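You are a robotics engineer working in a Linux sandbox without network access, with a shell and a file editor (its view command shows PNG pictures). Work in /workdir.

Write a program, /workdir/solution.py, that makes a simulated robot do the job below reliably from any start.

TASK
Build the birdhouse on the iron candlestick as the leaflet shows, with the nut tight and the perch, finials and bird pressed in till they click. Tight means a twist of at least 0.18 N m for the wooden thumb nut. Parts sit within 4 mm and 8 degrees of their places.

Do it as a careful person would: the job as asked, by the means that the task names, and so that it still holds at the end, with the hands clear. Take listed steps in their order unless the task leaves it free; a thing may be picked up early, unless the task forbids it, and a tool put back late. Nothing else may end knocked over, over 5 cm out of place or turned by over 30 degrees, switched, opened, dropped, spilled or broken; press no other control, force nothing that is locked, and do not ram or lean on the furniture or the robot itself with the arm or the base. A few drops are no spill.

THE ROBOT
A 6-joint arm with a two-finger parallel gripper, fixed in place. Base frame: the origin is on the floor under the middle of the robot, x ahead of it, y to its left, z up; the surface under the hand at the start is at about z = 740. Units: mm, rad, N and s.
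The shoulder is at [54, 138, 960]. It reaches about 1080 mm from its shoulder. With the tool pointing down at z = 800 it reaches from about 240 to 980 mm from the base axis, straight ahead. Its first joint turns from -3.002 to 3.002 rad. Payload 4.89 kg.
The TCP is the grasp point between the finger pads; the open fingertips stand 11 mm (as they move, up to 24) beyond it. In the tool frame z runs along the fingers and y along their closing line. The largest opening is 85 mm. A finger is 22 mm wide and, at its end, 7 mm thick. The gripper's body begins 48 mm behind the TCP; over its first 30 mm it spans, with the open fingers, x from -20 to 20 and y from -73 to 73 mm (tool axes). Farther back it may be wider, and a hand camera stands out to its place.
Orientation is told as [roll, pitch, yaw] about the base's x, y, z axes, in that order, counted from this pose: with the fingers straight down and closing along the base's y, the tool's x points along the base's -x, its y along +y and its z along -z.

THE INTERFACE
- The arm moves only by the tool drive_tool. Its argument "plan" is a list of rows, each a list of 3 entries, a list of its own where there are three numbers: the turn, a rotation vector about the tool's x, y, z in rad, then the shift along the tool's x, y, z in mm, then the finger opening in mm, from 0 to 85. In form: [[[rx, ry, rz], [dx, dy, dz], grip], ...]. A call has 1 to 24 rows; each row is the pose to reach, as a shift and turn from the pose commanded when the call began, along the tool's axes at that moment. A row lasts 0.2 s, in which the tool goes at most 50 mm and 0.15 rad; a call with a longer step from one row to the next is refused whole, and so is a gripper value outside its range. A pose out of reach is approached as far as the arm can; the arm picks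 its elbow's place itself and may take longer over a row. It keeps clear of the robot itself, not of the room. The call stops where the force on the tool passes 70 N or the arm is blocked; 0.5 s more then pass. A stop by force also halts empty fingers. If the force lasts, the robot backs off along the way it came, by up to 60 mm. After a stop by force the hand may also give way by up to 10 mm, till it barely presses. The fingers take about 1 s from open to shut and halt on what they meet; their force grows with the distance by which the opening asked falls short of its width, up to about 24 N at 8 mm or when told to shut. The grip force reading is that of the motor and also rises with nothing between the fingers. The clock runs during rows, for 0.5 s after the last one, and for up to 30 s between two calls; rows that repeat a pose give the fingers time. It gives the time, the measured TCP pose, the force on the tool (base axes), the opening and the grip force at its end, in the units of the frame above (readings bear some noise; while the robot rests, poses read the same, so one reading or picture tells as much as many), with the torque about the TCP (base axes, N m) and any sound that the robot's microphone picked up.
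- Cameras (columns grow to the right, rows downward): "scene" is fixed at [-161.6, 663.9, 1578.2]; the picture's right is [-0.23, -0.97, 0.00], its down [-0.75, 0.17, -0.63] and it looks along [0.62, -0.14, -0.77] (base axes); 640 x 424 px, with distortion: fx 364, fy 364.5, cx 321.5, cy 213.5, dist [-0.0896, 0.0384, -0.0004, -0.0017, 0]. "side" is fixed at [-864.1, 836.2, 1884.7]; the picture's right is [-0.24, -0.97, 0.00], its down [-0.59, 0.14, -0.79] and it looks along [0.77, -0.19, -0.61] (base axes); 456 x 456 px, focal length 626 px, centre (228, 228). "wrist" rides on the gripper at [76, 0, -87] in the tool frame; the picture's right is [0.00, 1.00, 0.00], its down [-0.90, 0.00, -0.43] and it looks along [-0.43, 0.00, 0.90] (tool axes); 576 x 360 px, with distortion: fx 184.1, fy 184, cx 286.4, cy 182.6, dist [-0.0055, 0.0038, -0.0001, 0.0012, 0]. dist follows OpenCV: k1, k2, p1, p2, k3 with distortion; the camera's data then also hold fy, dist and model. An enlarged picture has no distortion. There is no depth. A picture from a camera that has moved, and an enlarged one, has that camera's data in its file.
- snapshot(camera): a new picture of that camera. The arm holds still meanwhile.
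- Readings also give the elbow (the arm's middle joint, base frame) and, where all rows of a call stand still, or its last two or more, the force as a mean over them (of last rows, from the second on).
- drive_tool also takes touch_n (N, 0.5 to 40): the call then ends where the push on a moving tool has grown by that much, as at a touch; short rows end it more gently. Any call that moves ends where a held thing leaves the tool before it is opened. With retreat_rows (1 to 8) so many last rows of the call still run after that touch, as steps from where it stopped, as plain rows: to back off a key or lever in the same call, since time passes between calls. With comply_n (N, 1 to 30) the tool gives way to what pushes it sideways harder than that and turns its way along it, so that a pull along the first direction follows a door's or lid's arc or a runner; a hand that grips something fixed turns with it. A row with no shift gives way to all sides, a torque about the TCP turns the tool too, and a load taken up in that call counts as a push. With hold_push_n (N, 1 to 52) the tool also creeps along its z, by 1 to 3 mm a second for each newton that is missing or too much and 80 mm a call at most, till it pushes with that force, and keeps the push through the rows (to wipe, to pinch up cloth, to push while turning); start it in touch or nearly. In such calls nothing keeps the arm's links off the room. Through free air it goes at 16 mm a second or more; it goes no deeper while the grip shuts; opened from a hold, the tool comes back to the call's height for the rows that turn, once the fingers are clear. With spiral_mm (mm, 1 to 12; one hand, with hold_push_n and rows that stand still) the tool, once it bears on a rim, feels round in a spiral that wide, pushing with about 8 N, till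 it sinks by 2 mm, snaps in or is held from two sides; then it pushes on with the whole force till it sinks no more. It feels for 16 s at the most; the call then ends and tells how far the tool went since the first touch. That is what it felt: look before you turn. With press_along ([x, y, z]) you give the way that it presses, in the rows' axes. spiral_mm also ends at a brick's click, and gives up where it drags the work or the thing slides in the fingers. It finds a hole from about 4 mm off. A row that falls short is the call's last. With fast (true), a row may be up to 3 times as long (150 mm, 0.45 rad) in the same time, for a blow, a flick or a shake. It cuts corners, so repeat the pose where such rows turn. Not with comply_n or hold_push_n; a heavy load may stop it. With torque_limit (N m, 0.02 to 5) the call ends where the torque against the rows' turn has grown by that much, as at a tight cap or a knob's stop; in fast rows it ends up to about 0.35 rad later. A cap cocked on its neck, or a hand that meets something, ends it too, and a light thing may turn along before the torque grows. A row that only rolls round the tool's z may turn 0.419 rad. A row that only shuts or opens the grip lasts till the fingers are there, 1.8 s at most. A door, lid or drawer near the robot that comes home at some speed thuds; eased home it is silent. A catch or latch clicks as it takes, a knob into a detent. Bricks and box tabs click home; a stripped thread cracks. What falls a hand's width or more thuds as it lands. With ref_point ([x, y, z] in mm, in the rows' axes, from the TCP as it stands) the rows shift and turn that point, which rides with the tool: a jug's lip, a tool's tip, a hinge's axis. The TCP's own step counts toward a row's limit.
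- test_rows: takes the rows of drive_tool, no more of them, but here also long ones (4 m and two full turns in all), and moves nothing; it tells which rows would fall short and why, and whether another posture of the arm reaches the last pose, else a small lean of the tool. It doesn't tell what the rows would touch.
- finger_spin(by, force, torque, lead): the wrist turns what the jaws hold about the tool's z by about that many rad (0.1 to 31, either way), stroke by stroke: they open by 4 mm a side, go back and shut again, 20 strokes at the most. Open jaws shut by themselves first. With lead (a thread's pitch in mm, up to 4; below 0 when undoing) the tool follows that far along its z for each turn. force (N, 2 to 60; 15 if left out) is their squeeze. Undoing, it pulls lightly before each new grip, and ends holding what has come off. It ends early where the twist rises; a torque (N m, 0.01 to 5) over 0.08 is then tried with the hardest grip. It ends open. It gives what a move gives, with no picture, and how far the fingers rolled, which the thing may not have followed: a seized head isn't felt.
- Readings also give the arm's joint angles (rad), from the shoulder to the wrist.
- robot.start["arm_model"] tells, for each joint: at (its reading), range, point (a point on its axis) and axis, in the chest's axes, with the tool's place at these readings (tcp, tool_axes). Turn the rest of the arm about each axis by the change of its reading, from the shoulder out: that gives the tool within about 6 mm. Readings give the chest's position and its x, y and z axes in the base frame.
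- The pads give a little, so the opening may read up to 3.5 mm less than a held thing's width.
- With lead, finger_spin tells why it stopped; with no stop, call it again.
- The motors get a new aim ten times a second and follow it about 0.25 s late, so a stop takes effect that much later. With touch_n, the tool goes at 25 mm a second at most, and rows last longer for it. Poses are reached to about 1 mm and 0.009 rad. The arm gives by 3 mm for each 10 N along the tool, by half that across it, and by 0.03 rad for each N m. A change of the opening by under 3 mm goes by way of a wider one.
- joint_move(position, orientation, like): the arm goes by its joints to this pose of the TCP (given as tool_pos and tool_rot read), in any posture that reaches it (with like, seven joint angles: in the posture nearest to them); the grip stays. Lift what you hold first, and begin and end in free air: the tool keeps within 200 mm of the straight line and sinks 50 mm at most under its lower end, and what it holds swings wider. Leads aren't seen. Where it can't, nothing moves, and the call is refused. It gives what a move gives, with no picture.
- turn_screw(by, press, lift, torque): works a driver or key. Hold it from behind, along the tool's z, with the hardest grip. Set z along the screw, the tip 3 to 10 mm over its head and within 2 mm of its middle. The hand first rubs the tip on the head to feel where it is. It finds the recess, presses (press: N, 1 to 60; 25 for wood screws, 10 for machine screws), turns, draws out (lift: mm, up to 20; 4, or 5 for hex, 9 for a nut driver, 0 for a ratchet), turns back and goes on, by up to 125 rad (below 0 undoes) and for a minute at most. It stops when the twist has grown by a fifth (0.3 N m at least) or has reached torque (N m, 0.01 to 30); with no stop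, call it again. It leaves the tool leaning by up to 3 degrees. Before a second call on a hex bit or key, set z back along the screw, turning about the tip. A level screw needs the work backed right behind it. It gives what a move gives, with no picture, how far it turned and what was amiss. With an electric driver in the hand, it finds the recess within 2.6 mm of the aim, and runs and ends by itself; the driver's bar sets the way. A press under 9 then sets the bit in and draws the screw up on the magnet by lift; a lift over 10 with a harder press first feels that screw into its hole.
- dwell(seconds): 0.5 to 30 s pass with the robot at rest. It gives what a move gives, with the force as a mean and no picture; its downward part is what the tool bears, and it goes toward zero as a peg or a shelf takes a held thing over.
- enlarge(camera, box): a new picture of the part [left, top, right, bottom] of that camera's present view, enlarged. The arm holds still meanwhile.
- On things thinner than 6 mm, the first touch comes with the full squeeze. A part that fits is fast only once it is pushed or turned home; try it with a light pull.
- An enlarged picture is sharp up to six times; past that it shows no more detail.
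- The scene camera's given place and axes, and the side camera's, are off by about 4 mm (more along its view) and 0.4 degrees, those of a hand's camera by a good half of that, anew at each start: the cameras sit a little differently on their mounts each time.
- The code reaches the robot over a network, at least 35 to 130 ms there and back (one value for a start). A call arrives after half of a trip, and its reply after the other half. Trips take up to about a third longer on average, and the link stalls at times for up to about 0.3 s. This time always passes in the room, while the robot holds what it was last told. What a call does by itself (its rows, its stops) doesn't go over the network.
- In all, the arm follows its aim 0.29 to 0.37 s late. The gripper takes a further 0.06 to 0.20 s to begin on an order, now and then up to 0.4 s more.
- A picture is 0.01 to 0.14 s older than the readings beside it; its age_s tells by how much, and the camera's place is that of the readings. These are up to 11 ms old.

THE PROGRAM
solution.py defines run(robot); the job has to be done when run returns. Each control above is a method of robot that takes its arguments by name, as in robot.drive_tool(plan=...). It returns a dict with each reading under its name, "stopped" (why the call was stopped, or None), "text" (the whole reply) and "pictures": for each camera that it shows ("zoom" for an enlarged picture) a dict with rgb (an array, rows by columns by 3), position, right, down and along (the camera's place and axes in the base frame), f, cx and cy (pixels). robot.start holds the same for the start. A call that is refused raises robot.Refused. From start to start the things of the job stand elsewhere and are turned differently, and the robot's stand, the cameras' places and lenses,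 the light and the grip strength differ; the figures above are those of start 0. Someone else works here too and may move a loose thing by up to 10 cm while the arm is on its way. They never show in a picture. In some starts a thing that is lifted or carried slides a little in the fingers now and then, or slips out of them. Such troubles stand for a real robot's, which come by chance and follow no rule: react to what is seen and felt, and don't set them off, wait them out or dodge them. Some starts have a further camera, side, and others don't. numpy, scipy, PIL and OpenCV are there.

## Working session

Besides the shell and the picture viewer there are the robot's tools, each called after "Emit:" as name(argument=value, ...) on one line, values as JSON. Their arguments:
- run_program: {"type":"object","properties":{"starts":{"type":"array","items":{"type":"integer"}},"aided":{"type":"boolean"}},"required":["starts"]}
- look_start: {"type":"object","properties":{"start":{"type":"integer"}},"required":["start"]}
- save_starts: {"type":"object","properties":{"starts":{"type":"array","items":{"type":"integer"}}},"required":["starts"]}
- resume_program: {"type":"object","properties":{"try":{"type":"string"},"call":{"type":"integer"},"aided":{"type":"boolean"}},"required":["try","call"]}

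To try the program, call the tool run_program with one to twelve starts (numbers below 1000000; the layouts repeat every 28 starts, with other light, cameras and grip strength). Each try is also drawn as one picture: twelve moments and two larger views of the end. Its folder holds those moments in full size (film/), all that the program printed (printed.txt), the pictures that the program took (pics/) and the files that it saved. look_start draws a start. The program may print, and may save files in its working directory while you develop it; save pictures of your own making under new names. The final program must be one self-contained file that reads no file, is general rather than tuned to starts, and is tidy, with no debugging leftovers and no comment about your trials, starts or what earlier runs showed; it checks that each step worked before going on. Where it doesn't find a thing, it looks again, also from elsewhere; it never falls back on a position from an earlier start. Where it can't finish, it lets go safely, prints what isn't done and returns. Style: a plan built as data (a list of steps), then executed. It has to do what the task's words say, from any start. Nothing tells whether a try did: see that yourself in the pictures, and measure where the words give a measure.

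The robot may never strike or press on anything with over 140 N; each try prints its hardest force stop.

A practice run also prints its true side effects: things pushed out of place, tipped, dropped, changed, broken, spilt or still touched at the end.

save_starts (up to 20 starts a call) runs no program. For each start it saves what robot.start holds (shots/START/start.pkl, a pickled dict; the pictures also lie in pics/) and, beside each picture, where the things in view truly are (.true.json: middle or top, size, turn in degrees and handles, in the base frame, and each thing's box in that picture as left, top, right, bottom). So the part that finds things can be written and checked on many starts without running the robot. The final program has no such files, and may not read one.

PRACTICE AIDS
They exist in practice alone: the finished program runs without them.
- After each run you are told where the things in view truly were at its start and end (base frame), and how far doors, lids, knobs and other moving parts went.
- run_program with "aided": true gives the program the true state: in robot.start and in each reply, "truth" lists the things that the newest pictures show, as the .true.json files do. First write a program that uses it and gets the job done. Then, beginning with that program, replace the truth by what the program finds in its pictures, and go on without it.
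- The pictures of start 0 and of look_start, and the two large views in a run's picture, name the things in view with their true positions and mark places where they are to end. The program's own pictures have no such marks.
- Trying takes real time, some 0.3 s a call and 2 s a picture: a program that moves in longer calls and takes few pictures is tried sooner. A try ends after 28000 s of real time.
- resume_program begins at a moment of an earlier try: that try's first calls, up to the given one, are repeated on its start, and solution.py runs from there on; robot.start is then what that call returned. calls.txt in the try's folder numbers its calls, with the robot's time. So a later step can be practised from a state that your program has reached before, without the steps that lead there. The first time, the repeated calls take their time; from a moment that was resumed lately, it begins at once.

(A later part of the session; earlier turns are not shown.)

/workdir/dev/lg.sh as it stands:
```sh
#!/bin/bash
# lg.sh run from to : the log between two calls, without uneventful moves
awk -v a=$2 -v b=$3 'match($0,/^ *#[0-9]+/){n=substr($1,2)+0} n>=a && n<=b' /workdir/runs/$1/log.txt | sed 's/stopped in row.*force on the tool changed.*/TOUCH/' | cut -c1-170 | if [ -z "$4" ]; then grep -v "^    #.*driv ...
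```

Emit:
run_program(starts=[24,25,26,27,69,84,85,86,87,88,89,90])

```text
start 24: the program ran to its end; ended at 1200 s after 676 calls; force stops 0; side effects: none; picture: runs/030_start24/film.png
truly, at the start (base frame, mm): iron candlestick middle [561.0, 611.0, 787.0], turned -47.0 degrees; birdhouse floor middle [432.0, 468.0, 753.0], turned 135.0 degrees; plain back gable middle [387.0, 847.0, 815.0], turned -39.0 degrees; front gable middle [498.0, 756.0, 816.0], turned -39.0 degrees; side wall middle [746.0, 523.0, 784.0], turned -54.0 degrees; side wall middle [810.0, 436.0, 784.0], turned -54.0 degrees; birdhouse roof middle [657.0, 390.0, 786.0], turned 73.0 degrees; fence picket middle [719.0, 219.0, 773.0], turned -51.0 degrees; fence picket middle [758.0, 251.0, 773.0], turned -51.0 degrees; fence picket middle [796.0, 282.0, 773.0], turned -51.0 degrees; fence picket middle [750.0, 182.0, 773.0], turned -51.0 degrees; fence picket middle [788.0, 214.0, 773.0], turned -51.0 degrees; fence picket middle [827.0, 245.0, 773.0], turned -51.0 degrees; wooden thumb nut middle [576.0, 189.0, 749.0], turned -107.0 degrees; pine perch middle [235.0, 760.0, 777.0], turned -80.0 degrees; ridge finial middle [314.0, 775.0, 774.0], turned -80.0 degrees
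truly, at the end (base frame, mm): iron candlestick middle [561.0, 611.0, 787.0], turned -47.0 degrees; birdhouse floor middle [544.0, 596.0, 828.0], turned -47.0 degrees; plain back gable middle [590.0, 638.0, 882.0], turned 133.0 degrees; front gable middle [532.0, 584.0, 882.0], turned -47.0 degrees; side wall middle [589.0, 582.0, 865.0], turned 42.0 degrees; side wall middle [535.0, 641.0, 865.0], turned 43.0 degrees; birdhouse roof middle [560.0, 610.0, 929.0], turned 133.0 degrees; fence picket middle [505.0, 534.0, 844.0], turned -47.0 degrees; fence picket middle [519.0, 517.0, 844.0], turned -47.0 degrees; fence picket middle [534.0, 501.0, 844.0], turned -47.0 degrees; fence picket middle [479.0, 561.0, 844.0], turned 133.0 degrees; fence picket middle [464.0, 578.0, 844.0], turned 132.0 degrees; fence picket middle [449.0, 594.0, 844.0], turned 133.0 degrees; wooden thumb nut middle [561.0, 611.0, 836.0], turned -45.0 degrees; pine perch middle [515.0, 569.0, 867.0], turned -47.0 degrees; ridge finial middle [524.0, 576.0, 986.0], turned -137.0 degrees
The birdhouse is built.
calls 676 real 1875

start 25: the program ran to its end; ended at 1139 s after 668 calls; force stops 0; side effects: none; picture: runs/030_start25/film.png
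truly, at the start (base frame, mm): iron candlestick middle [478.0, 594.0, 787.0], turned 47.0 degrees; birdhouse floor middle [219.0, 575.0, 753.0], turned 73.0 degrees; plain back gable middle [335.0, 898.0, 815.0], turned -45.0 degrees; front gable middle [437.0, 795.0, 816.0], turned -45.0 degrees; side wall middle [568.0, 472.0, 784.0], turned -18.0 degrees; side wall middle [671.0, 439.0, 784.0], turned -18.0 degrees; birdhouse roof middle [509.0, 310.0, 786.0], turned 80.0 degrees; fence picket middle [654.0, 269.0, 773.0], turned -46.0 degrees; fence picket middle [690.0, 304.0, 773.0], turned -46.0 degrees; fence picket middle [726.0, 339.0, 773.0], turned -46.0 degrees; fence picket middle [687.0, 235.0, 773.0], turned -46.0 degrees; fence picket middle [723.0, 269.0, 773.0], turned -46.0 degrees; fence picket middle [759.0, 304.0, 773.0], turned -46.0 degrees; wooden thumb nut middle [379.0, 428.0, 749.0], turned -133.0 degrees; pine perch middle [60.0, 694.0, 777.0], turned -43.0 degrees; ridge finial middle [115.0, 752.0, 774.0], turned -43.0 degrees
truly, at the end (base frame, mm): iron candlestick middle [478.0, 593.0, 787.0], turned 47.0 degrees; birdhouse floor middle [462.0, 577.0, 828.0], turned -43.0 degrees; plain back gable middle [505.0, 622.0, 882.0], turned 137.0 degrees; front gable middle [451.0, 564.0, 882.0], turned -43.0 degrees; side wall middle [508.0, 566.0, 865.0], turned 47.0 degrees; side wall middle [449.0, 621.0, 865.0], turned 47.0 degrees; birdhouse roof middle [477.0, 593.0, 929.0], turned 137.0 degrees; fence picket middle [428.0, 511.0, 844.0], turned 137.0 degrees; fence picket middle [444.0, 496.0, 844.0], turned -42.0 degrees; fence picket middle [460.0, 482.0, 844.0], turned -42.0 degrees; fence picket middle [400.0, 537.0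, 844.0], turned -43.0 degrees; fence picket middle [384.0, 552.0, 844.0], turned 138.0 degrees; fence picket middle [367.0, 566.0, 844.0], turned 138.0 degrees; wooden thumb nut middle [478.0, 593.0, 836.0], turned -157.0 degrees; pine perch middle [436.0, 547.0, 867.0], turned -43.0 degrees; ridge finial middle [444.0, 556.0, 987.0], turned -74.0 degrees
The birdhouse is built.
calls 668 real 1836

start 26: the program ran to its end; ended at 1257 s after 728 calls; force stops 0; side effects: none; picture: runs/030_start26/film.png
truly, at the start (base frame, mm): iron candlestick middle [550.0, 684.0, 787.0], turned -40.0 degrees; birdhouse floor middle [347.0, 741.0, 753.0], turned -49.0 degrees; plain back gable middle [403.0, 952.0, 815.0], turned -44.0 degrees; front gable middle [506.0, 852.0, 816.0], turned -44.0 degrees; side wall middle [695.0, 608.0, 784.0], turned -41.0 degrees; side wall middle [777.0, 537.0, 784.0], turned -41.0 degrees; birdhouse roof middle [567.0, 427.0, 786.0], turned -136.0 degrees; fence picket middle [706.0, 352.0, 773.0], turned -68.0 degrees; fence picket middle [752.0, 370.0, 773.0], turned -68.0 degrees; fence picket middle [799.0, 389.0, 773.0], turned -68.0 degrees; fence picket middle [723.0, 307.0, 773.0], turned -68.0 degrees; fence picket middle [770.0, 326.0, 773.0], turned -68.0 degrees; fence picket middle [816.0, 344.0, 773.0], turned -68.0 degrees; wooden thumb nut middle [442.0, 498.0, 749.0], turned -77.0 degrees; pine perch middle [144.0, 885.0, 777.0], turned -78.0 degrees; ridge finial middle [222.0, 902.0, 774.0], turned -78.0 degrees
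truly, at the end (base frame, mm): iron candlestick middle [549.0, 683.0, 787.0], turned -41.0 degrees; birdhouse floor middle [535.0, 666.0, 828.0], turned -41.0 degrees; plain back gable middle [576.0, 714.0, 883.0], turned 139.0 degrees; front gable middle [524.0, 654.0, 882.0], turned -41.0 degrees; side wall middle [581.0, 657.0, 865.0], turned 49.0 degrees; side wall middle [520.0, 710.0, 865.0], turned 49.0 degrees; birdhouse roof middle [551.0, 685.0, 929.0], turned -41.0 degrees; fence picket middle [474.0, 625.0, 844.0], turned 139.0 degrees; fence picket middle [458.0, 639.0, 844.0], turned 139.0 degrees; fence picket middle [441.0, 654.0, 844.0], turned 139.0 degrees; fence picket middle [503.0, 600.0, 844.0], turned -41.0 degrees; fence picket middle [519.0, 585.0, 844.0], turned -41.0 degrees; fence picket middle [535.0, 571.0, 844.0], turned -41.0 degrees; wooden thumb nut middle [549.0, 683.0, 836.0], turned -150.0 degrees; pine perch middle [509.0, 636.0, 867.0], turned -41.0 degrees; ridge finial middle [518.0, 647.0, 986.0], turned -70.0 degrees
#109 drag gable rack [-29. -30.]
The birdhouse is built.
calls 728 real 1996

start 27: the program ran to its end; ended at 1319 s after 750 calls; force stops 0; side effects: none; picture: runs/030_start27/film.png
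truly, at the start (base frame, mm): iron candlestick middle [419.0, 532.0, 787.0], turned -28.0 degrees; birdhouse floor middle [310.0, 689.0, 753.0], turned 139.0 degrees; plain back gable middle [424.0, 907.0, 815.0], turned -55.0 degrees; front gable middle [506.0, 789.0, 816.0], turned -55.0 degrees; side wall middle [647.0, 544.0, 784.0], turned -40.0 degrees; side wall middle [731.0, 475.0, 784.0], turned -40.0 degrees; birdhouse roof middle [553.0, 426.0, 786.0], turned -135.0 degrees; fence picket middle [633.0, 261.0, 773.0], turned -22.0 degrees; fence picket middle [651.0, 307.0, 773.0], turned -22.0 degrees; fence picket middle [670.0, 354.0, 773.0], turned -22.0 degrees; fence picket middle [678.0, 243.0, 773.0], turned -22.0 degrees; fence picket middle [696.0, 290.0, 773.0], turned -22.0 degrees; fence picket middle [714.0, 336.0, 773.0], turned -22.0 degrees; wooden thumb nut middle [266.0, 545.0, 749.0], turned 114.0 degrees; pine perch middle [96.0, 835.0, 777.0], turned -63.0 degrees; ridge finial middle [168.0, 872.0, 774.0], turned -63.0 degrees
truly, at the end (base frame, mm): iron candlestick middle [419.0, 532.0, 787.0], turned -30.0 degrees; birdhouse floor middle [408.0, 512.0, 828.0], turned -30.0 degrees; plain back gable middle [438.0, 566.0, 882.0], turned 151.0 degrees; front gable middle [399.0, 497.0, 883.0], turned -29.0 degrees; side wall middle [454.0, 513.0, 865.0], turned 61.0 degrees; side wall middle [384.0, 552.0, 865.0], turned 61.0 degrees; birdhouse roof middle [418.0, 530.0, 929.0], turned -29.0 degrees; fence picket middle [389.0, 441.0, 844.0], turned -30.0 degrees; fence picket middle [408.0, 430.0, 844.0], turned -30.0 degrees; fence picket middle [427.0, 419.0, 844.0], turned 150.0 degrees; fence picket middle [356.0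, 460.0, 844.0], turned 150.0 degrees; fence picket middle [337.0, 470.0, 844.0], turned 150.0 degrees; fence picket middle [317.0, 481.0, 844.0], turned -30.0 degrees; wooden thumb nut middle [419.0, 532.0, 836.0], turned 150.0 degrees; pine perch middle [388.0, 477.0, 867.0], turned -29.0 degrees; ridge finial middle [394.0, 487.0, 987.0], turned -119.0 degrees
#426 set Trouble the picket 5 does not go in
The birdhouse is built.
calls 750 real 2062

start 69: the program ran to its end; ended at 1201 s after 724 calls; force stops 0; side effects: none; picture: runs/030_start69/film.png
truly, at the start (base frame, mm): iron candlestick middle [588.0, 651.0, 787.0], turned -174.0 degrees; birdhouse floor middle [340.0, 670.0, 753.0], turned -136.0 degrees; plain back gable middle [411.0, 922.0, 815.0], turned -55.0 degrees; front gable middle [494.0, 804.0, 816.0], turned -55.0 degrees; side wall middle [760.0, 556.0, 784.0], turned -51.0 degrees; side wall middle [828.0, 472.0, 784.0], turned -51.0 degrees; birdhouse roof middle [571.0, 340.0, 786.0], turned 121.0 degrees; fence picket middle [712.0, 270.0, 773.0], turned -47.0 degrees; fence picket middle [748.0, 304.0, 773.0], turned -47.0 degrees; fence picket middle [785.0, 339.0, 773.0], turned -47.0 degrees; fence picket middle [744.0, 235.0, 773.0], turned -47.0 degrees; fence picket middle [781.0, 269.0, 773.0], turned -47.0 degrees; fence picket middle [818.0, 303.0, 773.0], turned -47.0 degrees; wooden thumb nut middle [188.0, 646.0, 749.0], turned -73.0 degrees; pine perch middle [203.0, 839.0, 777.0], turned -70.0 degrees; ridge finial middle [278.0, 866.0, 774.0], turned -70.0 degrees
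truly, at the end (base frame, mm): iron candlestick middle [588.0, 650.0, 787.0], turned -173.0 degrees; birdhouse floor middle [566.0, 648.0, 828.0], turned -84.0 degrees; plain back gable middle [628.0, 655.0, 882.0], turned 96.0 degrees; front gable middle [549.0, 646.0, 882.0], turned -83.0 degrees; side wall middle [593.0, 611.0, 865.0], turned 6.0 degrees; side wall middle [584.0, 690.0, 865.0], turned 6.0 degrees; birdhouse roof middle [587.0, 650.0, 929.0], turned 96.0 degrees; fence picket middle [497.0, 621.0, 844.0], turned -84.0 degrees; fence picket middle [499.0, 599.0, 844.0], turned -84.0 degrees; fence picket middle [502.0, 577.0, 844.0], turned 97.0 degrees; fence picket middle [493.0, 659.0, 844.0], turned 96.0 degrees; fence picket middle [490.0, 681.0, 844.0], turned 96.0 degrees; fence picket middle [487.0, 703.0, 844.0], turned 96.0 degrees; wooden thumb nut middle [588.0, 650.0, 836.0], turned -98.0 degrees; pine perch middle [526.0, 643.0, 867.0], turned -84.0 degrees; ridge finial middle [537.0, 644.0, 986.0], turned -113.0 degrees
#197 set Trouble the front gable does not go in
The birdhouse is built.
calls 724 real 1953

start 84: the program ran to its end; ended at 2725 s after 1425 calls; force stops 0; side effects: none; picture: runs/030_start84/film.png
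truly, at the start (base frame, mm): iron candlestick middle [453.0, 491.0, 787.0], turned -29.0 degrees; birdhouse floor middle [267.0, 565.0, 753.0], turned -39.0 degrees; plain back gable middle [273.0, 825.0, 815.0], turned -49.0 degrees; front gable middle [367.0, 715.0, 816.0], turned -49.0 degrees; side wall middle [606.0, 518.0, 784.0], turned -41.0 degrees; side wall middle [688.0, 447.0, 784.0], turned -41.0 degrees; birdhouse roof middle [501.0, 308.0, 786.0], turned -132.0 degrees; fence picket middle [688.0, 313.0, 773.0], turned -42.0 degrees; fence picket middle [722.0, 350.0, 773.0], turned -42.0 degrees; fence picket middle [756.0, 386.0, 773.0], turned -42.0 degrees; fence picket middle [724.0, 280.0, 773.0], turned -42.0 degrees; fence picket middle [757.0, 317.0, 773.0], turned -42.0 degrees; fence picket middle [791.0, 354.0, 773.0], turned -42.0 degrees; wooden thumb nut middle [498.0, 632.0, 749.0], turned -141.0 degrees; pine perch middle [103.0, 710.0, 777.0], turned -72.0 degrees; ridge finial middle [179.0, 734.0, 774.0], turned -72.0 degrees
truly, at the end (base frame, mm): iron candlestick middle [453.0, 491.0, 787.0], turned -29.0 degrees; birdhouse floor middle [443.0, 471.0, 828.0], turned -29.0 degrees; plain back gable middle [472.0, 526.0, 882.0], turned 151.0 degrees; front gable middle [435.0, 457.0, 882.0], turned -29.0 degrees; side wall middle [489.0, 472.0, 865.0], turned 61.0 degrees; side wall middle [419.0, 510.0, 865.0], turned 61.0 degrees; birdhouse roof middle [454.0, 491.0, 929.0], turned -29.0 degrees; fence picket middle [425.0, 400.0, 844.0], turned -28.0 degrees; fence picket middle [444.0, 389.0, 844.0], turned -29.0 degrees; fence picket middle [463.0, 378.0, 844.0], turned -29.0 degrees; fence picket middle [392.0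, 417.0, 844.0], turned -29.0 degrees; fence picket middle [372.0, 428.0, 844.0], turned 151.0 degrees; fence picket middle [353.0, 439.0, 844.0], turned 151.0 degrees; wooden thumb nut middle [453.0, 491.0, 836.0], turned -134.0 degrees; pine perch middle [423.0, 437.0, 867.0], turned 152.0 degrees; ridge finial middle [173.0, 820.0, 748.0], turned 96.0 degrees
#49 travel Trouble the floor slipped out
#76 found floor at [247. 619. 753.] up [ 0.08 -0.1  -0.99] in None
#130 found floor at [292. 605. 816.] up [1. 0. 0.] in None
#334 travel Trouble the wall 2 slipped out
#362 found wall 2 at [692. 450. 783.] up [-0.01 -0.1   1.  ] in wall rack
#499 travel Trouble the picket 3 slipped out
#528 found picket 3 at [595. 398. 743.] up [ 0. -1.  0.] in None
#546 line_up Trouble the picket 3 sits askew in the fingers
#588 found picket 3 at [294. 598. 743.] up [0. 1. 0.] in None
#600 pick Trouble the picket 3 could not be grasped
#628 found picket 3 at [281. 503. 743.] up [-0. -1.  0.] in None
#903 locate Trouble the tray is not to be found
#931 locate Trouble the tray is not to be found
#958 locate Trouble the tray is not to be found
#984 locate Trouble the tray is not to be found
#1012 locate Trouble the tray is not to be found
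#1039 locate Trouble the tray is not to be found
#1067 locate Trouble the tray is not to be found
#1094 locate Trouble the tray is not to be found
#1122 locate Trouble the tray is not to be found
#1149 locate Trouble the tray is not to be found
#1177 locate Trouble the tray is not to be found
#1205 locate Trouble the tray is not to be found
#1232 locate Trouble the tray is not to be found
#1259 locate Trouble the tray is not to be found
#1287 locate Trouble the tray is not to be found
#1314 locate Trouble the tray is not to be found
#1341 locate Trouble the tray is not to be found
#1368 locate Trouble the tray is not to be found
#1396 locate Trouble the tray is not to be found
#1423 locate Trouble the tray is not to be found
^^^^^
  File "solution.py", line 1574, in locate
    view, region = self.look(things, 20), (frame.p, things[0].shape.radius + 120)
                   ~~~~~~~~~^^^^^^^^^^^^
  File "solution.py", line 2134, in g
    try: r = f(self, *a, **k)
             ~^^^^^^^^^^^^^^^
  File "solution.py", line 1475, in look
    self.arm.rest()
    ~~~~~~~~~~~~~^^
  File "solution.py", line 866, in rest
    self.read(self.robot.dwell(seconds=seconds))
              ~~~~~~~~~~~~~~~~^^^^^^^^^^^^^^^^^
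  File "solution.py", line 2122, in call
    if _time.time() - _T0 > _CAP[0]: raise SystemError('real time cap')
                                     ^^^^^^^^^^^^^^^^^^^^^^^^^^^^^^^^^^
SystemError: real time cap

calls 1425 real 3600

start 85: the program ran to its end; ended at 1414 s after 829 calls; force stops 0; side effects: none; picture: runs/030_start85/film.png
truly, at the start (base frame, mm): iron candlestick middle [611.0, 650.0, 787.0], turned -165.0 degrees; birdhouse floor middle [347.0, 629.0, 753.0], turned 142.0 degrees; plain back gable middle [429.0, 924.0, 815.0], turned -29.0 degrees; front gable middle [555.0, 853.0, 816.0], turned -29.0 degrees; side wall middle [792.0, 530.0, 784.0], turned -32.0 degrees; side wall middle [884.0, 473.0, 784.0], turned -32.0 degrees; birdhouse roof middle [667.0, 387.0, 786.0], turned 34.0 degrees; fence picket middle [685.0, 239.0, 773.0], turned -53.0 degrees; fence picket middle [725.0, 269.0, 773.0], turned -53.0 degrees; fence picket middle [765.0, 299.0, 773.0], turned -53.0 degrees; fence picket middle [714.0, 201.0, 773.0], turned -53.0 degrees; fence picket middle [754.0, 231.0, 773.0], turned -53.0 degrees; fence picket middle [794.0, 261.0, 773.0], turned -53.0 degrees; wooden thumb nut middle [469.0, 463.0, 749.0], turned -168.0 degrees; pine perch middle [227.0, 820.0, 777.0], turned -54.0 degrees; ridge finial middle [292.0, 867.0, 774.0], turned -54.0 degrees
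truly, at the end (base frame, mm): iron candlestick middle [612.0, 649.0, 787.0], turned -165.0 degrees; birdhouse floor middle [590.0, 644.0, 828.0], turned -75.0 degrees; plain back gable middle [650.0, 659.0, 882.0], turned 105.0 degrees; front gable middle [574.0, 639.0, 882.0], turned -75.0 degrees; side wall middle [623.0, 611.0, 865.0], turned 15.0 degrees; side wall middle [602.0, 687.0, 865.0], turned 15.0 degrees; birdhouse roof middle [612.0, 649.0, 929.0], turned 105.0 degrees; fence picket middle [526.0, 607.0, 844.0], turned -75.0 degrees; fence picket middle [531.0, 585.0, 844.0], turned -75.0 degrees; fence picket middle [537.0, 564.0, 844.0], turned 105.0 degrees; fence picket middle [516.0, 644.0, 844.0], turned 105.0 degrees; fence picket middle [510.0, 665.0, 844.0], turned 105.0 degrees; fence picket middle [505.0, 686.0, 844.0], turned 105.0 degrees; wooden thumb nut middle [612.0, 649.0, 836.0], turned -175.0 degrees; pine perch middle [552.0, 633.0, 867.0], turned -75.0 degrees; ridge finial middle [564.0, 636.0, 986.0], turned -46.0 degrees
#43 travel Trouble the floor slipped out
#69 found floor at [351. 633. 754.] up [-0. -0.  1.] in None
#135 drag gable rack [-21. -37.]
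The birdhouse is built.
calls 829 real 2189

start 86: the program ran to its end; ended at 1083 s after 656 calls; force stops 0; side effects: none; picture: runs/030_start86/film.png
truly, at the start (base frame, mm): iron candlestick middle [633.0, 570.0, 787.0], turned -56.0 degrees; birdhouse floor middle [389.0, 611.0, 753.0], turned 31.0 degrees; plain back gable middle [420.0, 838.0, 815.0], turned -42.0 degrees; front gable middle [527.0, 741.0, 816.0], turned -42.0 degrees; side wall middle [769.0, 459.0, 784.0], turned -44.0 degrees; side wall middle [847.0, 384.0, 784.0], turned -44.0 degrees; birdhouse roof middle [610.0, 322.0, 786.0], turned 144.0 degrees; fence picket middle [686.0, 163.0, 773.0], turned -23.0 degrees; fence picket middle [706.0, 209.0, 773.0], turned -23.0 degrees; fence picket middle [726.0, 255.0, 773.0], turned -23.0 degrees; fence picket middle [730.0, 145.0, 773.0], turned -23.0 degrees; fence picket middle [750.0, 190.0, 773.0], turned -23.0 degrees; fence picket middle [770.0, 236.0, 773.0], turned -23.0 degrees; wooden thumb nut middle [481.0, 486.0, 749.0], turned -117.0 degrees; pine perch middle [236.0, 738.0, 777.0], turned -31.0 degrees; ridge finial middle [277.0, 807.0, 774.0], turned -31.0 degrees
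truly, at the end (base frame, mm): iron candlestick middle [632.0, 569.0, 787.0], turned -56.0 degrees; birdhouse floor middle [614.0, 557.0, 828.0], turned -55.0 degrees; plain back gable middle [665.0, 592.0, 882.0], turned 125.0 degrees; front gable middle [600.0, 547.0, 883.0], turned -56.0 degrees; side wall middle [656.0, 537.0, 865.0], turned 34.0 degrees; side wall middle [610.0, 603.0, 865.0], turned 34.0 degrees; birdhouse roof middle [632.0, 569.0, 929.0], turned 124.0 degrees; fence picket middle [566.0, 501.0, 844.0], turned -55.0 degrees; fence picket middle [544.0, 532.0, 844.0], turned 125.0 degrees; fence picket middle [531.0, 550.0, 844.0], turned 124.0 degrees; fence picket middle [579.0, 482.0, 844.0], turned -55.0 degrees; fence picket middle [591.0, 464.0, 844.0], turned 125.0 degrees; fence picket middle [520.0, 568.0, 844.0], turned 124.0 degrees; wooden thumb nut middle [632.0, 569.0, 836.0], turned -129.0 degrees; pine perch middle [581.0, 534.0, 867.0], turned -56.0 degrees; ridge finial middle [590.0, 541.0, 987.0], turned -56.0 degrees
The birdhouse is built.
calls 656 real 1758

start 87: the program ran to its end; ended at 1269 s after 766 calls; force stops 0; side effects: none; picture: runs/030_start87/film.png
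truly, at the start (base frame, mm): iron candlestick middle [470.0, 623.0, 787.0], turned -134.0 degrees; birdhouse floor middle [241.0, 640.0, 753.0], turned -53.0 degrees; plain back gable middle [366.0, 923.0, 815.0], turned -20.0 degrees; front gable middle [501.0, 874.0, 816.0], turned -20.0 degrees; side wall middle [652.0, 560.0, 784.0], turned -54.0 degrees; side wall middle [715.0, 472.0, 784.0], turned -54.0 degrees; birdhouse roof middle [522.0, 390.0, 786.0], turned -154.0 degrees; fence picket middle [585.0, 260.0, 773.0], turned -40.0 degrees; fence picket middle [617.0, 298.0, 773.0], turned -40.0 degrees; fence picket middle [649.0, 337.0, 773.0], turned -40.0 degrees; fence picket middle [622.0, 229.0, 773.0], turned -40.0 degrees; fence picket middle [654.0, 268.0, 773.0], turned -40.0 degrees; fence picket middle [686.0, 306.0, 773.0], turned -40.0 degrees; wooden thumb nut middle [354.0, 421.0, 749.0], turned -8.0 degrees; pine perch middle [166.0, 844.0, 777.0], turned -38.0 degrees; ridge finial middle [214.0, 907.0, 774.0], turned -38.0 degrees
truly, at the end (base frame, mm): iron candlestick middle [470.0, 623.0, 787.0], turned -134.0 degrees; birdhouse floor middle [455.0, 607.0, 828.0], turned -44.0 degrees; plain back gable middle [498.0, 652.0, 882.0], turned 136.0 degrees; front gable middle [443.0, 595.0, 882.0], turned -44.0 degrees; side wall middle [442.0, 652.0, 865.0], turned 46.0 degrees; side wall middle [500.0, 596.0, 865.0], turned 46.0 degrees; birdhouse roof middle [472.0, 624.0, 929.0], turned 136.0 degrees; fence picket middle [419.0, 543.0, 844.0], turned -44.0 degrees; fence picket middle [435.0, 527.0, 844.0], turned -44.0 degrees; fence picket middle [450.0, 512.0, 844.0], turned -44.0 degrees; fence picket middle [391.0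, 569.0, 844.0], turned -44.0 degrees; fence picket middle [376.0, 585.0, 844.0], turned 136.0 degrees; fence picket middle [360.0, 599.0, 844.0], turned 136.0 degrees; wooden thumb nut middle [470.0, 623.0, 836.0], turned 30.0 degrees; pine perch middle [427.0, 578.0, 867.0], turned -44.0 degrees; ridge finial middle [437.0, 588.0, 986.0], turned -44.0 degrees
#192 set Trouble the front gable does not go in
#502 set Trouble the picket 2 does not go in
The birdhouse is built.
calls 766 real 2052

start 88: the program ran to its end; ended at 1098 s after 667 calls; force stops 0; side effects: none; picture: runs/030_start88/film.png
truly, at the start (base frame, mm): iron candlestick middle [543.0, 617.0, 787.0], turned -58.0 degrees; birdhouse floor middle [281.0, 634.0, 753.0], turned 135.0 degrees; plain back gable middle [279.0, 884.0, 815.0], turned -41.0 degrees; front gable middle [388.0, 791.0, 816.0], turned -41.0 degrees; side wall middle [685.0, 521.0, 784.0], turned -36.0 degrees; side wall middle [772.0, 457.0, 784.0], turned -36.0 degrees; birdhouse roof middle [594.0, 391.0, 786.0], turned -9.0 degrees; fence picket middle [670.0, 281.0, 773.0], turned -47.0 degrees; fence picket middle [707.0, 315.0, 773.0], turned -47.0 degrees; fence picket middle [743.0, 349.0, 773.0], turned -47.0 degrees; fence picket middle [702.0, 246.0, 773.0], turned -47.0 degrees; fence picket middle [739.0, 280.0, 773.0], turned -47.0 degrees; fence picket middle [776.0, 314.0, 773.0], turned -47.0 degrees; wooden thumb nut middle [462.0, 308.0, 749.0], turned 6.0 degrees; pine perch middle [95.0, 768.0, 777.0], turned -65.0 degrees; ridge finial middle [168.0, 803.0, 774.0], turned -65.0 degrees
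truly, at the end (base frame, mm): iron candlestick middle [543.0, 616.0, 787.0], turned -58.0 degrees; birdhouse floor middle [524.0, 605.0, 828.0], turned -58.0 degrees; plain back gable middle [577.0, 637.0, 882.0], turned 122.0 degrees; front gable middle [509.0, 595.0, 882.0], turned -58.0 degrees; side wall middle [565.0, 583.0, 865.0], turned 32.0 degrees; side wall middle [523.0, 650.0, 865.0], turned 32.0 degrees; birdhouse roof middle [544.0, 617.0, 929.0], turned -58.0 degrees; fence picket middle [473.0, 550.0, 844.0], turned -58.0 degrees; fence picket middle [485.0, 532.0, 844.0], turned -58.0 degrees; fence picket middle [496.0, 513.0, 844.0], turned -58.0 degrees; fence picket middle [453.0, 583.0, 844.0], turned 122.0 degrees; fence picket middle [441.0, 602.0, 844.0], turned 122.0 degrees; fence picket middle [429.0, 620.0, 844.0], turned 122.0 degrees; wooden thumb nut middle [543.0, 616.0, 836.0], turned 14.0 degrees; pine perch middle [490.0, 583.0, 867.0], turned -58.0 degrees; ridge finial middle [502.0, 591.0, 987.0], turned -118.0 degrees
#160 set Trouble the front gable does not go in
The birdhouse is built.
calls 667 real 1820

start 89: the program ran to its end; ended at 1170 s after 671 calls; force stops 0; side effects: none; picture: runs/030_start89/film.png
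truly, at the start (base frame, mm): iron candlestick middle [475.0, 669.0, 787.0], turned -45.0 degrees; birdhouse floor middle [321.0, 766.0, 753.0], turned -140.0 degrees; plain back gable middle [368.0, 934.0, 815.0], turned -44.0 degrees; front gable middle [471.0, 833.0, 816.0], turned -44.0 degrees; side wall middle [648.0, 687.0, 784.0], turned -39.0 degrees; side wall middle [733.0, 620.0, 784.0], turned -39.0 degrees; birdhouse roof middle [582.0, 520.0, 786.0], turned 133.0 degrees; fence picket middle [602.0, 354.0, 773.0], turned -54.0 degrees; fence picket middle [643.0, 384.0, 773.0], turned -54.0 degrees; fence picket middle [683.0, 413.0, 773.0], turned -54.0 degrees; fence picket middle [631.0, 315.0, 773.0], turned -54.0 degrees; fence picket middle [671.0, 345.0, 773.0], turned -54.0 degrees; fence picket middle [711.0, 375.0, 773.0], turned -54.0 degrees; wooden thumb nut middle [184.0, 709.0, 749.0], turned 51.0 degrees; pine perch middle [108.0, 875.0, 777.0], turned -76.0 degrees; ridge finial middle [185.0, 895.0, 774.0], turned -76.0 degrees
truly, at the end (base frame, mm): iron candlestick middle [475.0, 669.0, 787.0], turned -45.0 degrees; birdhouse floor middle [460.0, 653.0, 828.0], turned -45.0 degrees; plain back gable middle [503.0, 697.0, 882.0], turned 136.0 degrees; front gable middle [447.0, 640.0, 883.0], turned -44.0 degrees; side wall middle [504.0, 641.0, 865.0], turned 46.0 degrees; side wall middle [447.0, 697.0, 865.0], turned -134.0 degrees; birdhouse roof middle [474.0, 667.0, 929.0], turned 136.0 degrees; fence picket middle [423.0, 588.0, 844.0], turned -44.0 degrees; fence picket middle [439.0, 572.0, 844.0], turned -44.0 degrees; fence picket middle [454.0, 558.0, 844.0], turned -45.0 degrees; fence picket middle [396.0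, 615.0, 844.0], turned 135.0 degrees; fence picket middle [380.0, 630.0, 844.0], turned 135.0 degrees; fence picket middle [365.0, 645.0, 844.0], turned 135.0 degrees; wooden thumb nut middle [475.0, 669.0, 836.0], turned 33.0 degrees; pine perch middle [431.0, 623.0, 867.0], turned -44.0 degrees; ridge finial middle [439.0, 632.0, 987.0], turned -74.0 degrees
The birdhouse is built.
calls 671 real 1906

start 90: the program ran to its end; ended at 1585 s after 869 calls; force stops 0; side effects: none; picture: runs/030_start90/film.png
truly, at the start (base frame, mm): iron candlestick middle [577.0, 507.0, 787.0], turned -166.0 degrees; birdhouse floor middle [395.0, 608.0, 753.0], turned -51.0 degrees; plain back gable middle [595.0, 832.0, 815.0], turned -20.0 degrees; front gable middle [730.0, 783.0, 816.0], turned -20.0 degrees; side wall middle [779.0, 542.0, 784.0], turned -50.0 degrees; side wall middle [849.0, 460.0, 784.0], turned -50.0 degrees; birdhouse roof middle [714.0, 387.0, 786.0], turned 52.0 degrees; fence picket middle [744.0, 226.0, 773.0], turned -37.0 degrees; fence picket middle [774.0, 266.0, 773.0], turned -37.0 degrees; fence picket middle [804.0, 306.0, 773.0], turned -37.0 degrees; fence picket middle [783.0, 197.0, 773.0], turned -37.0 degrees; fence picket middle [813.0, 237.0, 773.0], turned -37.0 degrees; fence picket middle [843.0, 277.0, 773.0], turned -37.0 degrees; wooden thumb nut middle [645.0, 299.0, 749.0], turned -145.0 degrees; pine perch middle [328.0, 788.0, 777.0], turned -38.0 degrees; ridge finial middle [377.0, 851.0, 774.0], turned -38.0 degrees
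truly, at the end (base frame, mm): iron candlestick middle [576.0, 508.0, 787.0], turned -168.0 degrees; birdhouse floor middle [555.0, 503.0, 828.0], turned -78.0 degrees; plain back gable middle [616.0, 516.0, 882.0], turned 102.0 degrees; front gable middle [538.0, 499.0, 882.0], turned -78.0 degrees; side wall middle [586.0, 469.0, 865.0], turned 12.0 degrees; side wall middle [569.0, 547.0, 865.0], turned 12.0 degrees; birdhouse roof middle [577.0, 508.0, 929.0], turned 102.0 degrees; fence picket middle [489.0, 470.0, 844.0], turned 102.0 degrees; fence picket middle [493.0, 448.0, 844.0], turned -78.0 degrees; fence picket middle [497.0, 426.0, 844.0], turned 102.0 degrees; fence picket middle [481.0, 507.0, 844.0], turned -78.0 degrees; fence picket middle [476.0, 529.0, 844.0], turned 102.0 degrees; fence picket middle [472.0, 550.0, 844.0], turned 102.0 degrees; wooden thumb nut middle [576.0, 508.0, 836.0], turned -132.0 degrees; pine perch middle [516.0, 495.0, 867.0], turned -78.0 degrees; ridge finial middle [528.0, 497.0, 986.0], turned -48.0 degrees
#99 drag gable rack [-14. -39.]
#356 set Trouble the picket 6 does not go in
#420 found picket 6 at [486. 469. 844.] up [-0.   -0.09  1.  ] in floor
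#545 set Trouble the picket 2 does not go in
#653 pick Trouble the roof could not be grasped
#705 found roof at [668. 316. 786.] up [-0.  0.  1.] in None
The birdhouse is built.
calls 869 real 2399
```

```bash
cd /workdir; grep -E 'STEP|PICK|!!|RECOV|DRAG|tray|finial|bird|perch' runs/030_start84/log.txt | cut -c1-140 | head -90
```

```text
  v0 search tray ok 0.62 0.62 | 150.0 703.1 1.0 / -0.0 0.1 -72.8
STEP 0 call 27
PICK floor -> candlestick cost 0.2 off 0 lean -0 w71 play 0 real 381
  !! travel Trouble the floor slipped out
RECOVER floor 279.0 582.7 890.4 / -8.7 15.4 -118.5
  v20 pin_down tray FAIL 0.28 0.28 | 0.0 0.0 0.0 / -0.0 -0.0 -0.0
RECOVERED found floor at [247. 619. 753.] up [ 0.08 -0.1  -0.99] in None
PICK floor -> None cost 5.9 off 50 lean 6 w71 play 0 real 501
RECOVER floor 316.0 610.9 816.2 / 35.1 84.8 -35.2
RECOVERED found floor at [292. 605. 816.] up [1. 0. 0.] in None
PICK floor -> candlestick cost 3.4 off 60 lean -0 w71 play 0 real 627
STEP 1 call 166
PICK nut -> floor cost 2.0 off 0 lean 0 w34 play 0 real 711
STEP 2 call 200
PICK back gable -> floor cost 0.9 off 0 lean -0 w12 play 0 real 957
STEP 3 call 236
PICK front gable -> floor cost 1.0 off 0 lean 0 w12 play 0 real 1038
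STEP 4 call 284
PICK wall 1 -> floor cost 0.9 off 0 lean -0 w6 play 0 real 1134
STEP 5 call 318
PICK wall 2 -> floor cost 0.9 off 0 lean -0 w6 play 0 real 1213
  !! travel Trouble the wall 2 slipped out
RECOVER wall 2 688.3 445.9 811.4 / 0.1 0.3 -40.5
RECOVERED found wall 2 at [692. 450. 783.] up [-0.01 -0.1   1.  ] in wall rack
PICK wall 2 -> floor cost 1.0 off 5 lean -5 w6 play 0 real 1294
STEP 6 call 399
PICK perch -> front gable cost 1.6 off 30 lean 0 w16 play 0 real 1394
  v96 locate tray ok 0.50 0.50 | 0.3 0.4 -0.1 / 0.0 0.0 0.1
  v97 pick perch ok 0.95 | -0.2 0.6 0.0 / 0.2 -0.2 -0.0
  v99 examine perch ok 0.69 | -0.5 -0.6 0.7 / -0.0 0.1 0.0
  v103 check perch ok 0.98 0.98 | 0.4 -0.7 0.4 / 0.3 0.2 0.0
STEP 7 call 441
PICK picket 6 -> floor cost 3.0 off 25 lean 0 w6 play 0 real 1475
STEP 8 call 477
PICK picket 3 -> floor cost 3.0 off 25 lean 0 w6 play 0 real 1537
  !! travel Trouble the picket 3 slipped out
RECOVER picket 3 613.5 383.8 991.3 / -24.9 -4.1 100.9
RECOVERED found picket 3 at [595. 398. 743.] up [ 0. -1.  0.] in None
PICK picket 3 -> None cost 5.8 off 0 lean 0 w14 play 0 real 1673
  !! line_up Trouble the picket 3 sits askew in the fingers
RECOVER picket 3 313.0 616.0 744.8 / -41.7 -100.8 100.6
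RECOVERED found picket 3 at [294. 598. 743.] up [0. 1. 0.] in None
PICK picket 3 -> floor cost 6.7 off 32 lean -0 w14 play 0 real 1822
  !! pick Trouble the picket 3 could not be grasped
RECOVER picket 3 313.1 616.5 743.1 / 84.9 -35.2 -35.2
RECOVERED found picket 3 at [281. 503. 743.] up [-0. -1.  0.] in None
PICK picket 3 -> floor cost 7.4 off 32 lean -0 w14 play 0 real 1907
STEP 9 call 662
PICK picket 5 -> floor cost 1.9 off 15 lean 0 w6 play 0 real 1973
STEP 10 call 697
PICK picket 2 -> floor cost 1.9 off 15 lean -0 w6 play 0 real 2047
STEP 11 call 732
PICK picket 4 -> floor cost 1.0 off 0 lean -0 w6 play 0 real 2135
STEP 12 call 768
PICK picket 1 -> floor cost 1.0 off 0 lean -0 w6 play 0 real 2207
STEP 13 call 803
PICK roof -> floor cost 0.9 off 0 lean -0 w19 play 0 real 2267
STEP 14 call 840
PICK finial 1 -> roof cost 0.1 off 0 lean 0 w17 play 0 real 2345
  v189 locate tray ok 0.44 0.44 | -0.6 0.3 0.1 / 0.1 0.0 -0.0
  v190 pick finial 1 ok 0.88 | -0.2 -0.1 0.1 / 0.1 -0.1 0.0
  v192 examine finial 1 ok 0.78 | 0.5 -0.7 1.1 / -0.4 0.8 -0.0
  v196 check finial 1 ok 0.86 0.86 | 0.0 -0.3 0.2 / -0.1 -0.1 -0.0
STEP 15 call 877
PICK finial 2 -> roof cost 0.1 off 0 lean -0 w17 play 0 real 2406
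  v197 locate tray FAIL 0.02 0.02 | 0.0 0.0 0.0 / -0.0 -0.0 -0.0
  v198 locate tray FAIL 0.02 0.02 | 0.0 0.0 0.0 / -0.0 -0.0 -0.0
  v199 search tray FAIL  | 0.0 0.0 0.0 / -0.0 -0.0 -0.0
  v200 search tray FAIL  | 0.0 0.0 0.0 / -0.0 -0.0 -0.0
  v201 search tray FAIL  | 0.0 0.0 0.0 / -0.0 -0.0 -0.0
  v202 search tray FAIL  | 0.0 0.0 0.0 / -0.0 -0.0 -0.0
  v203 search tray FAIL  | 0.0 0.0 0.0 / -0.0 -0.0 -0.0
  v204 search tray FAIL  | 0.0 0.0 0.0 / -0.0 -0.0 -0.0
  v205 search tray FAIL  | 0.0 0.0 0.0 / -0.0 -0.0 -0.0
  !! locate Trouble the tray is not to be found
PICK finial 2 -> roof cost 0.1 off 0 lean -0 w17 play 0 real 2464
  v206 locate tray FAIL 0.02 0.02 | 0.0 0.0 0.0 / -0.0 -0.0 -0.0
  v207 locate tray FAIL 0.02 0.02 | 0.0 0.0 0.0 / -0.0 -0.0 -0.0
  v208 search tray FAIL  | 0.0 0.0 0.0 / -0.0 -0.0 -0.0
  v209 search tray FAIL  | 0.0 0.0 0.0 / -0.0 -0.0 -0.0
  v210 search tray FAIL  | 0.0 0.0 0.0 / -0.0 -0.0 -0.0
  v211 search tray FAIL  | 0.0 0.0 0.0 / -0.0 -0.0 -0.0
  v212 search tray FAIL  | 0.0 0.0 0.0 / -0.0 -0.0 -0.0
  v213 search tray FAIL  | 0.0 0.0 0.0 / -0.0 -0.0 -0.0
  v214 search tray FAIL  | 0.0 0.0 0.0 / -0.0 -0.0 -0.0
  !! locate Trouble the tray is not to be found
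PICK finial 2 -> roof cost 0.1 off 0 lean -0 w17 play 0 real 2525
  v215 locate tray FAIL 0.02 0.02 | 0.0 0.0 0.0 / -0.0 -0.0 -0.0
  v216 locate tray FAIL 0.02 0.02 | 0.0 0.0 0.0 / -0.0 -0.0 -0.0
  v217 search tray FAIL  | 0.0 0.0 0.0 / -0.0 -0.0 -0.0
```

View /workdir/runs/030_start84/film.png

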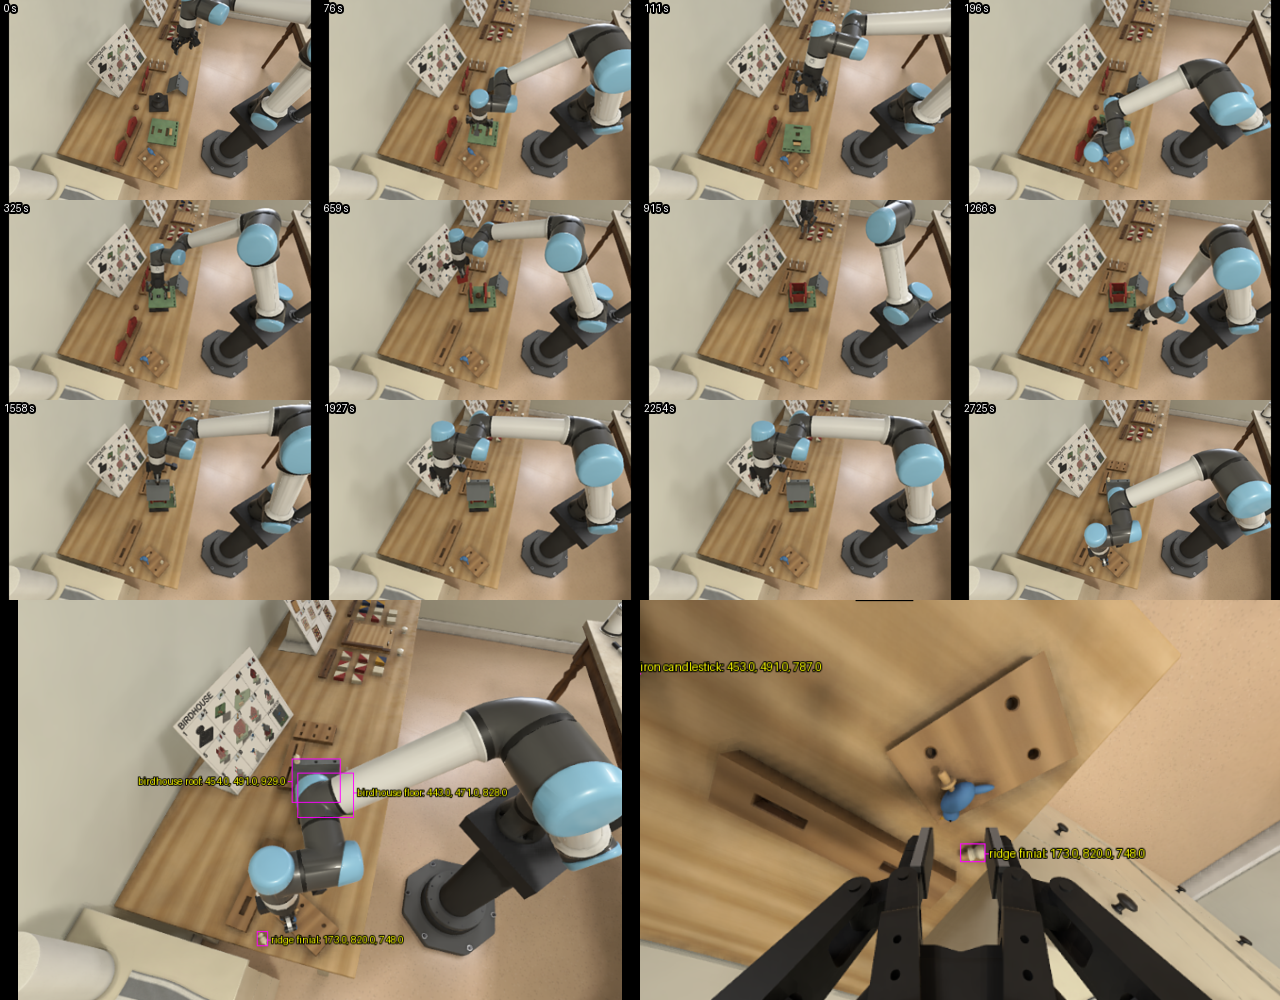

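```bash
cd /workdir; for r in 029_start58 029_start66 030_start84 030_start85 030_start86; do echo == $r; dev/lg.sh $r 34 49 all | cut -c1-190 | head -16; done; dev/lg.sh 029_start58 84 95 all | cut -c1-190
```

```text
== 029_start58
    #36 t73.6 drive 1  p[377.2, 630.4, 761.6] F[-1.0, 1.1, 0.3] w77.3   
    #37 t75.4 drive 1  p[377.1, 630.3, 761.9] F[0.6, -0.2, -0.3] w71.1   
    #38 t76.6 drive 3  p[376.7, 628.9, 774.4] F[0.1, 0.0, -1.8] w71.1   
    #39 t77.7 drive 2  p[376.9, 630.1, 815.3] F[0.8, 1.1, -2.0] w71.1   
    #40 t78.5 drive 1  p[376.8, 630.2, 814.2] F[0.9, -0.4, -1.9] w71.1   
  v4 examine floor ok 0.84 | -0.5 -0.5 0.2 / 0.2 0.1 -0.0
  snug 0.89 of 0.00
    #44 t82.0 drive 6  p[377.4, 630.4, 946.5] F[0.5, 0.1, 0.5] w35.0 stopped in row 6: the held thing left the tool; the commande thud 
    #45 t83.4 drive 1  p[377.0, 630.1, 946.5] F[0.6, -1.3, 0.2] w42.0   
    #46 t84.9 drive 4  p[377.5, 630.7, 1011.2] F[-0.3, -0.8, -0.6] w42.0   
  !! travel Trouble the floor slipped out
RECOVER floor 377.5 629.9 936.9 / -0.1 0.0 31.5
    #47 t86.7 drive 3  p[376.9, 630.4, 1072.8] F[-0.9, -0.3, 0.0] w85.2   
    #48 t88.6 drive 6  p[382.0, 598.1, 1073.6] F[-0.5, -0.5, 0.3] w85.2   
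== 029_start66
    #36 t76.5 drive 1  p[364.7, 603.3, 762.2] F[0.0, 1.4, 0.6] w77.4   
    #37 t78.5 drive 1  p[364.8, 603.3, 762.3] F[0.3, 0.6, 0.0] w71.1   
    #38 t79.8 drive 3  p[363.9, 602.9, 774.5] F[-0.2, 1.0, -1.2] w71.1   
    #39 t81.0 drive 2  p[364.1, 603.2, 814.5] F[-0.7, 0.6, -1.2] w71.1   
    #40 t83.6 drive 9  p[364.0, 603.3, 812.9] F[0.0, -0.4, -1.4] w71.1   
  v4 examine floor ok 0.86 | -0.1 -0.6 -0.0 / 0.2 -0.3 0.0
  snug 0.86 of 0.00
    #44 t88.2 drive 6  p[437.7, 657.0, 813.8] F[0.6, -0.2, -1.0] w0.1 stopped in row 6: the held thing left the tool; the commande  
    #45 t90.5 drive 1  p[437.7, 656.9, 814.9] F[0.5, 0.1, 0.7] w8.1   
    #46 t92.0 drive 4  p[435.1, 669.5, 877.9] F[0.5, 0.1, 0.6] w8.1   
  !! travel Trouble the floor slipped out
RECOVER floor 437.4 654.8 804.1 / -10.1 -4.5 -25.1
    #47 t94.5 drive 8  p[435.1, 669.0, 1073.5] F[-0.6, -0.6, 0.2] w85.3   
    #48 t98.2 drive 15  p[420.7, 622.7, 1073.6] F[0.0, -0.6, -0.5] w85.3   
== 030_start84
    #34 t78.9 drive 4 {'touch_n': 6} p[280.4, 581.4, 763.3] F[0.5, 0.0, -0.8] w77.2   
  v2 pick floor ok 0.88 | -0.0 0.4 -0.2 / -0.1 -0.1 -0.0
    #37 t81.2 drive 1  p[280.0, 582.8, 762.6] F[-0.1, 0.5, 0.1] w77.2   
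    #38 t82.1 drive 1  p[280.8, 582.1, 761.7] F[-0.9, 0.2, -0.4] w77.2   
    #39 t84.1 drive 1  p[280.7, 582.2, 761.9] F[-0.5, -1.5, -0.5] w71.5   
    #40 t85.5 drive 3  p[281.8, 580.3, 773.7] F[-1.0, 0.2, -1.0] w71.5   
    #41 t86.9 drive 3  p[282.5, 581.8, 841.5] F[0.0, -0.8, -1.8] w71.5   
    #42 t90.1 drive 12  p[280.9, 581.6, 844.8] F[-0.1, 0.1, -0.6] w71.5   
    #43 t91.3 drive 2  p[280.7, 582.9, 813.6] F[-0.4, 0.9, -2.0] w71.5   
  v4 examine floor ok 0.81 | 0.1 -0.7 0.4 / 0.7 0.2 0.2
  snug 0.85 of 0.00
    #47 t94.5 drive 5  p[282.0, 581.6, 899.4] F[-0.7, -0.6, -0.7] w29.1 stopped in row 5: the held thing left the tool; the commande  
    #48 t96.1 drive 1  p[281.7, 581.3, 899.7] F[-0.2, 0.1, -0.5] w35.4   
    #49 t97.6 drive 4  p[296.7, 572.0, 962.2] F[-0.3, -0.1, -1.1] w35.4   
  !! travel Trouble the floor slipped out
RECOVER floor 279.0 582.7 890.4 / -8.7 15.4 -118.5
== 030_start85
    #34 t77.8 drive 4 {'touch_n': 6} p[332.7, 610.6, 762.2] F[0.1, 0.3, 0.3] w77.4   
  v2 pick floor ok 0.79 | 0.1 0.0 0.0 / -0.0 0.1 0.0
    #37 t79.9 drive 1  p[332.7, 610.6, 762.4] F[-0.3, -0.5, 0.2] w77.4   
    #38 t80.8 drive 1  p[333.0, 612.1, 762.3] F[-0.9, 0.3, 0.0] w77.4   
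    #39 t82.8 drive 1  p[333.3, 611.6, 762.4] F[0.6, 0.0, -0.6] w71.1   
    #40 t84.2 drive 3  p[332.7, 611.2, 773.6] F[-0.5, -0.4, -1.1] w71.1   
    #41 t85.5 drive 2  p[332.7, 611.5, 810.7] F[-0.3, 0.6, -0.1] w24.8 stopped in row 2: the held thing left the tool; the commande  
    #42 t86.8 drive 1  p[332.7, 611.5, 810.9] F[0.1, 0.4, -0.7] w32.0   
    #43 t88.4 drive 4  p[332.0, 612.0, 875.7] F[0.0, 0.1, -0.7] w32.0   
  !! travel Trouble the floor slipped out
RECOVER floor 332.7 611.6 800.8 / -0.2 -0.6 141.5
    #44 t90.8 drive 8  p[332.3, 610.9, 1074.7] F[-0.1, 0.4, 0.5] w85.0   
    #45 t95.0 drive 17  p[339.9, 615.2, 1072.5] F[0.2, -0.1, -0.6] w85.0   
    #48 t98.9 drive 10  p[375.1, 568.5, 1072.2] F[0.1, 0.3, 0.5] w85.0   
    #49 t99.8 drive 1  p[375.0, 568.8, 1066.1] F[-0.7, -0.5, 0.5] w85.0   
== 030_start86
    #36 t76.1 drive 1  p[377.0, 631.5, 760.8] F[0.2, -0.3, 0.1] w77.0   
    #37 t77.0 drive 1  p[376.9, 631.2, 762.0] F[-0.3, -1.2, -0.3] w77.0   
    #38 t78.9 drive 1  p[376.9, 631.2, 762.4] F[-0.3, -0.6, -0.4] w71.6   
    #39 t80.2 drive 3  p[377.7, 631.0, 773.2] F[0.0, -0.3, -1.0] w71.6   
    #40 t81.3 drive 2  p[377.6, 631.1, 814.9] F[-0.4, 0.7, -2.2] w71.6   
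    #41 t82.2 drive 1  p[377.6, 631.0, 813.6] F[0.4, 0.6, -1.0] w71.6   
  v4 examine floor ok 0.87 | -0.3 -0.2 -0.1 / 0.4 -0.1 0.3
  snug 0.87 of 0.00
    #45 t85.4 drive 5  p[378.4, 630.0, 916.1] F[-1.1, -0.1, -1.6] w71.6   
    #46 t90.5 drive 22  p[632.7, 469.7, 918.1] F[0.1, 0.0, -0.4] w71.6   
  v5 locate candlestick ok 0.73 0.73 | -0.4 -0.3 0.0 / -0.0 -0.0 0.1
    #49 t93.7 drive 6  p[632.4, 570.0, 917.2] F[-0.1, -0.4, -1.8] w71.6   
    #84 t155.6 drive 1  p[383.4, 622.2, 761.8] F[0.1, 0.0, 0.4] w71.6   
    #85 t156.8 drive 3  p[383.2, 622.2, 773.8] F[0.2, -0.2, -1.8] w71.6   
    #86 t157.8 drive 2  p[383.8, 622.5, 815.3] F[0.7, 0.4, -1.1] w71.6   
    #87 t158.7 drive 1  p[383.1, 622.2, 814.8] F[0.0, -0.2, -2.1] w71.6   
  v20 examine floor ok 0.83 | -0.4 -0.4 0.4 / 0.1 -0.1 0.3
  snug 0.89 of 0.89
    #91 t161.1 drive 2  p[407.9, 612.4, 814.8] F[0.9, 0.0, -1.1] w71.6   
    #92 t163.5 drive 5  p[406.9, 611.7, 915.2] F[0.3, 0.3, 0.5] w0.0 stopped in row 5: the held thing left the tool; the commande thud 
    #93 t164.7 drive 1  p[406.9, 611.7, 915.1] F[-0.5, 0.0, 0.6] w8.0   
    #94 t166.1 drive 4  p[406.7, 611.6, 980.2] F[-0.7, 0.3, -0.3] w8.0   
  !! travel Trouble the floor slipped out
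RECOVER floor 406.4 611.0 905.9 / -0.0 -0.1 23.8
    #95 t167.6 drive 4  p[406.9, 613.0, 1073.3] F[-0.3, -0.1, -0.1] w85.0   
```

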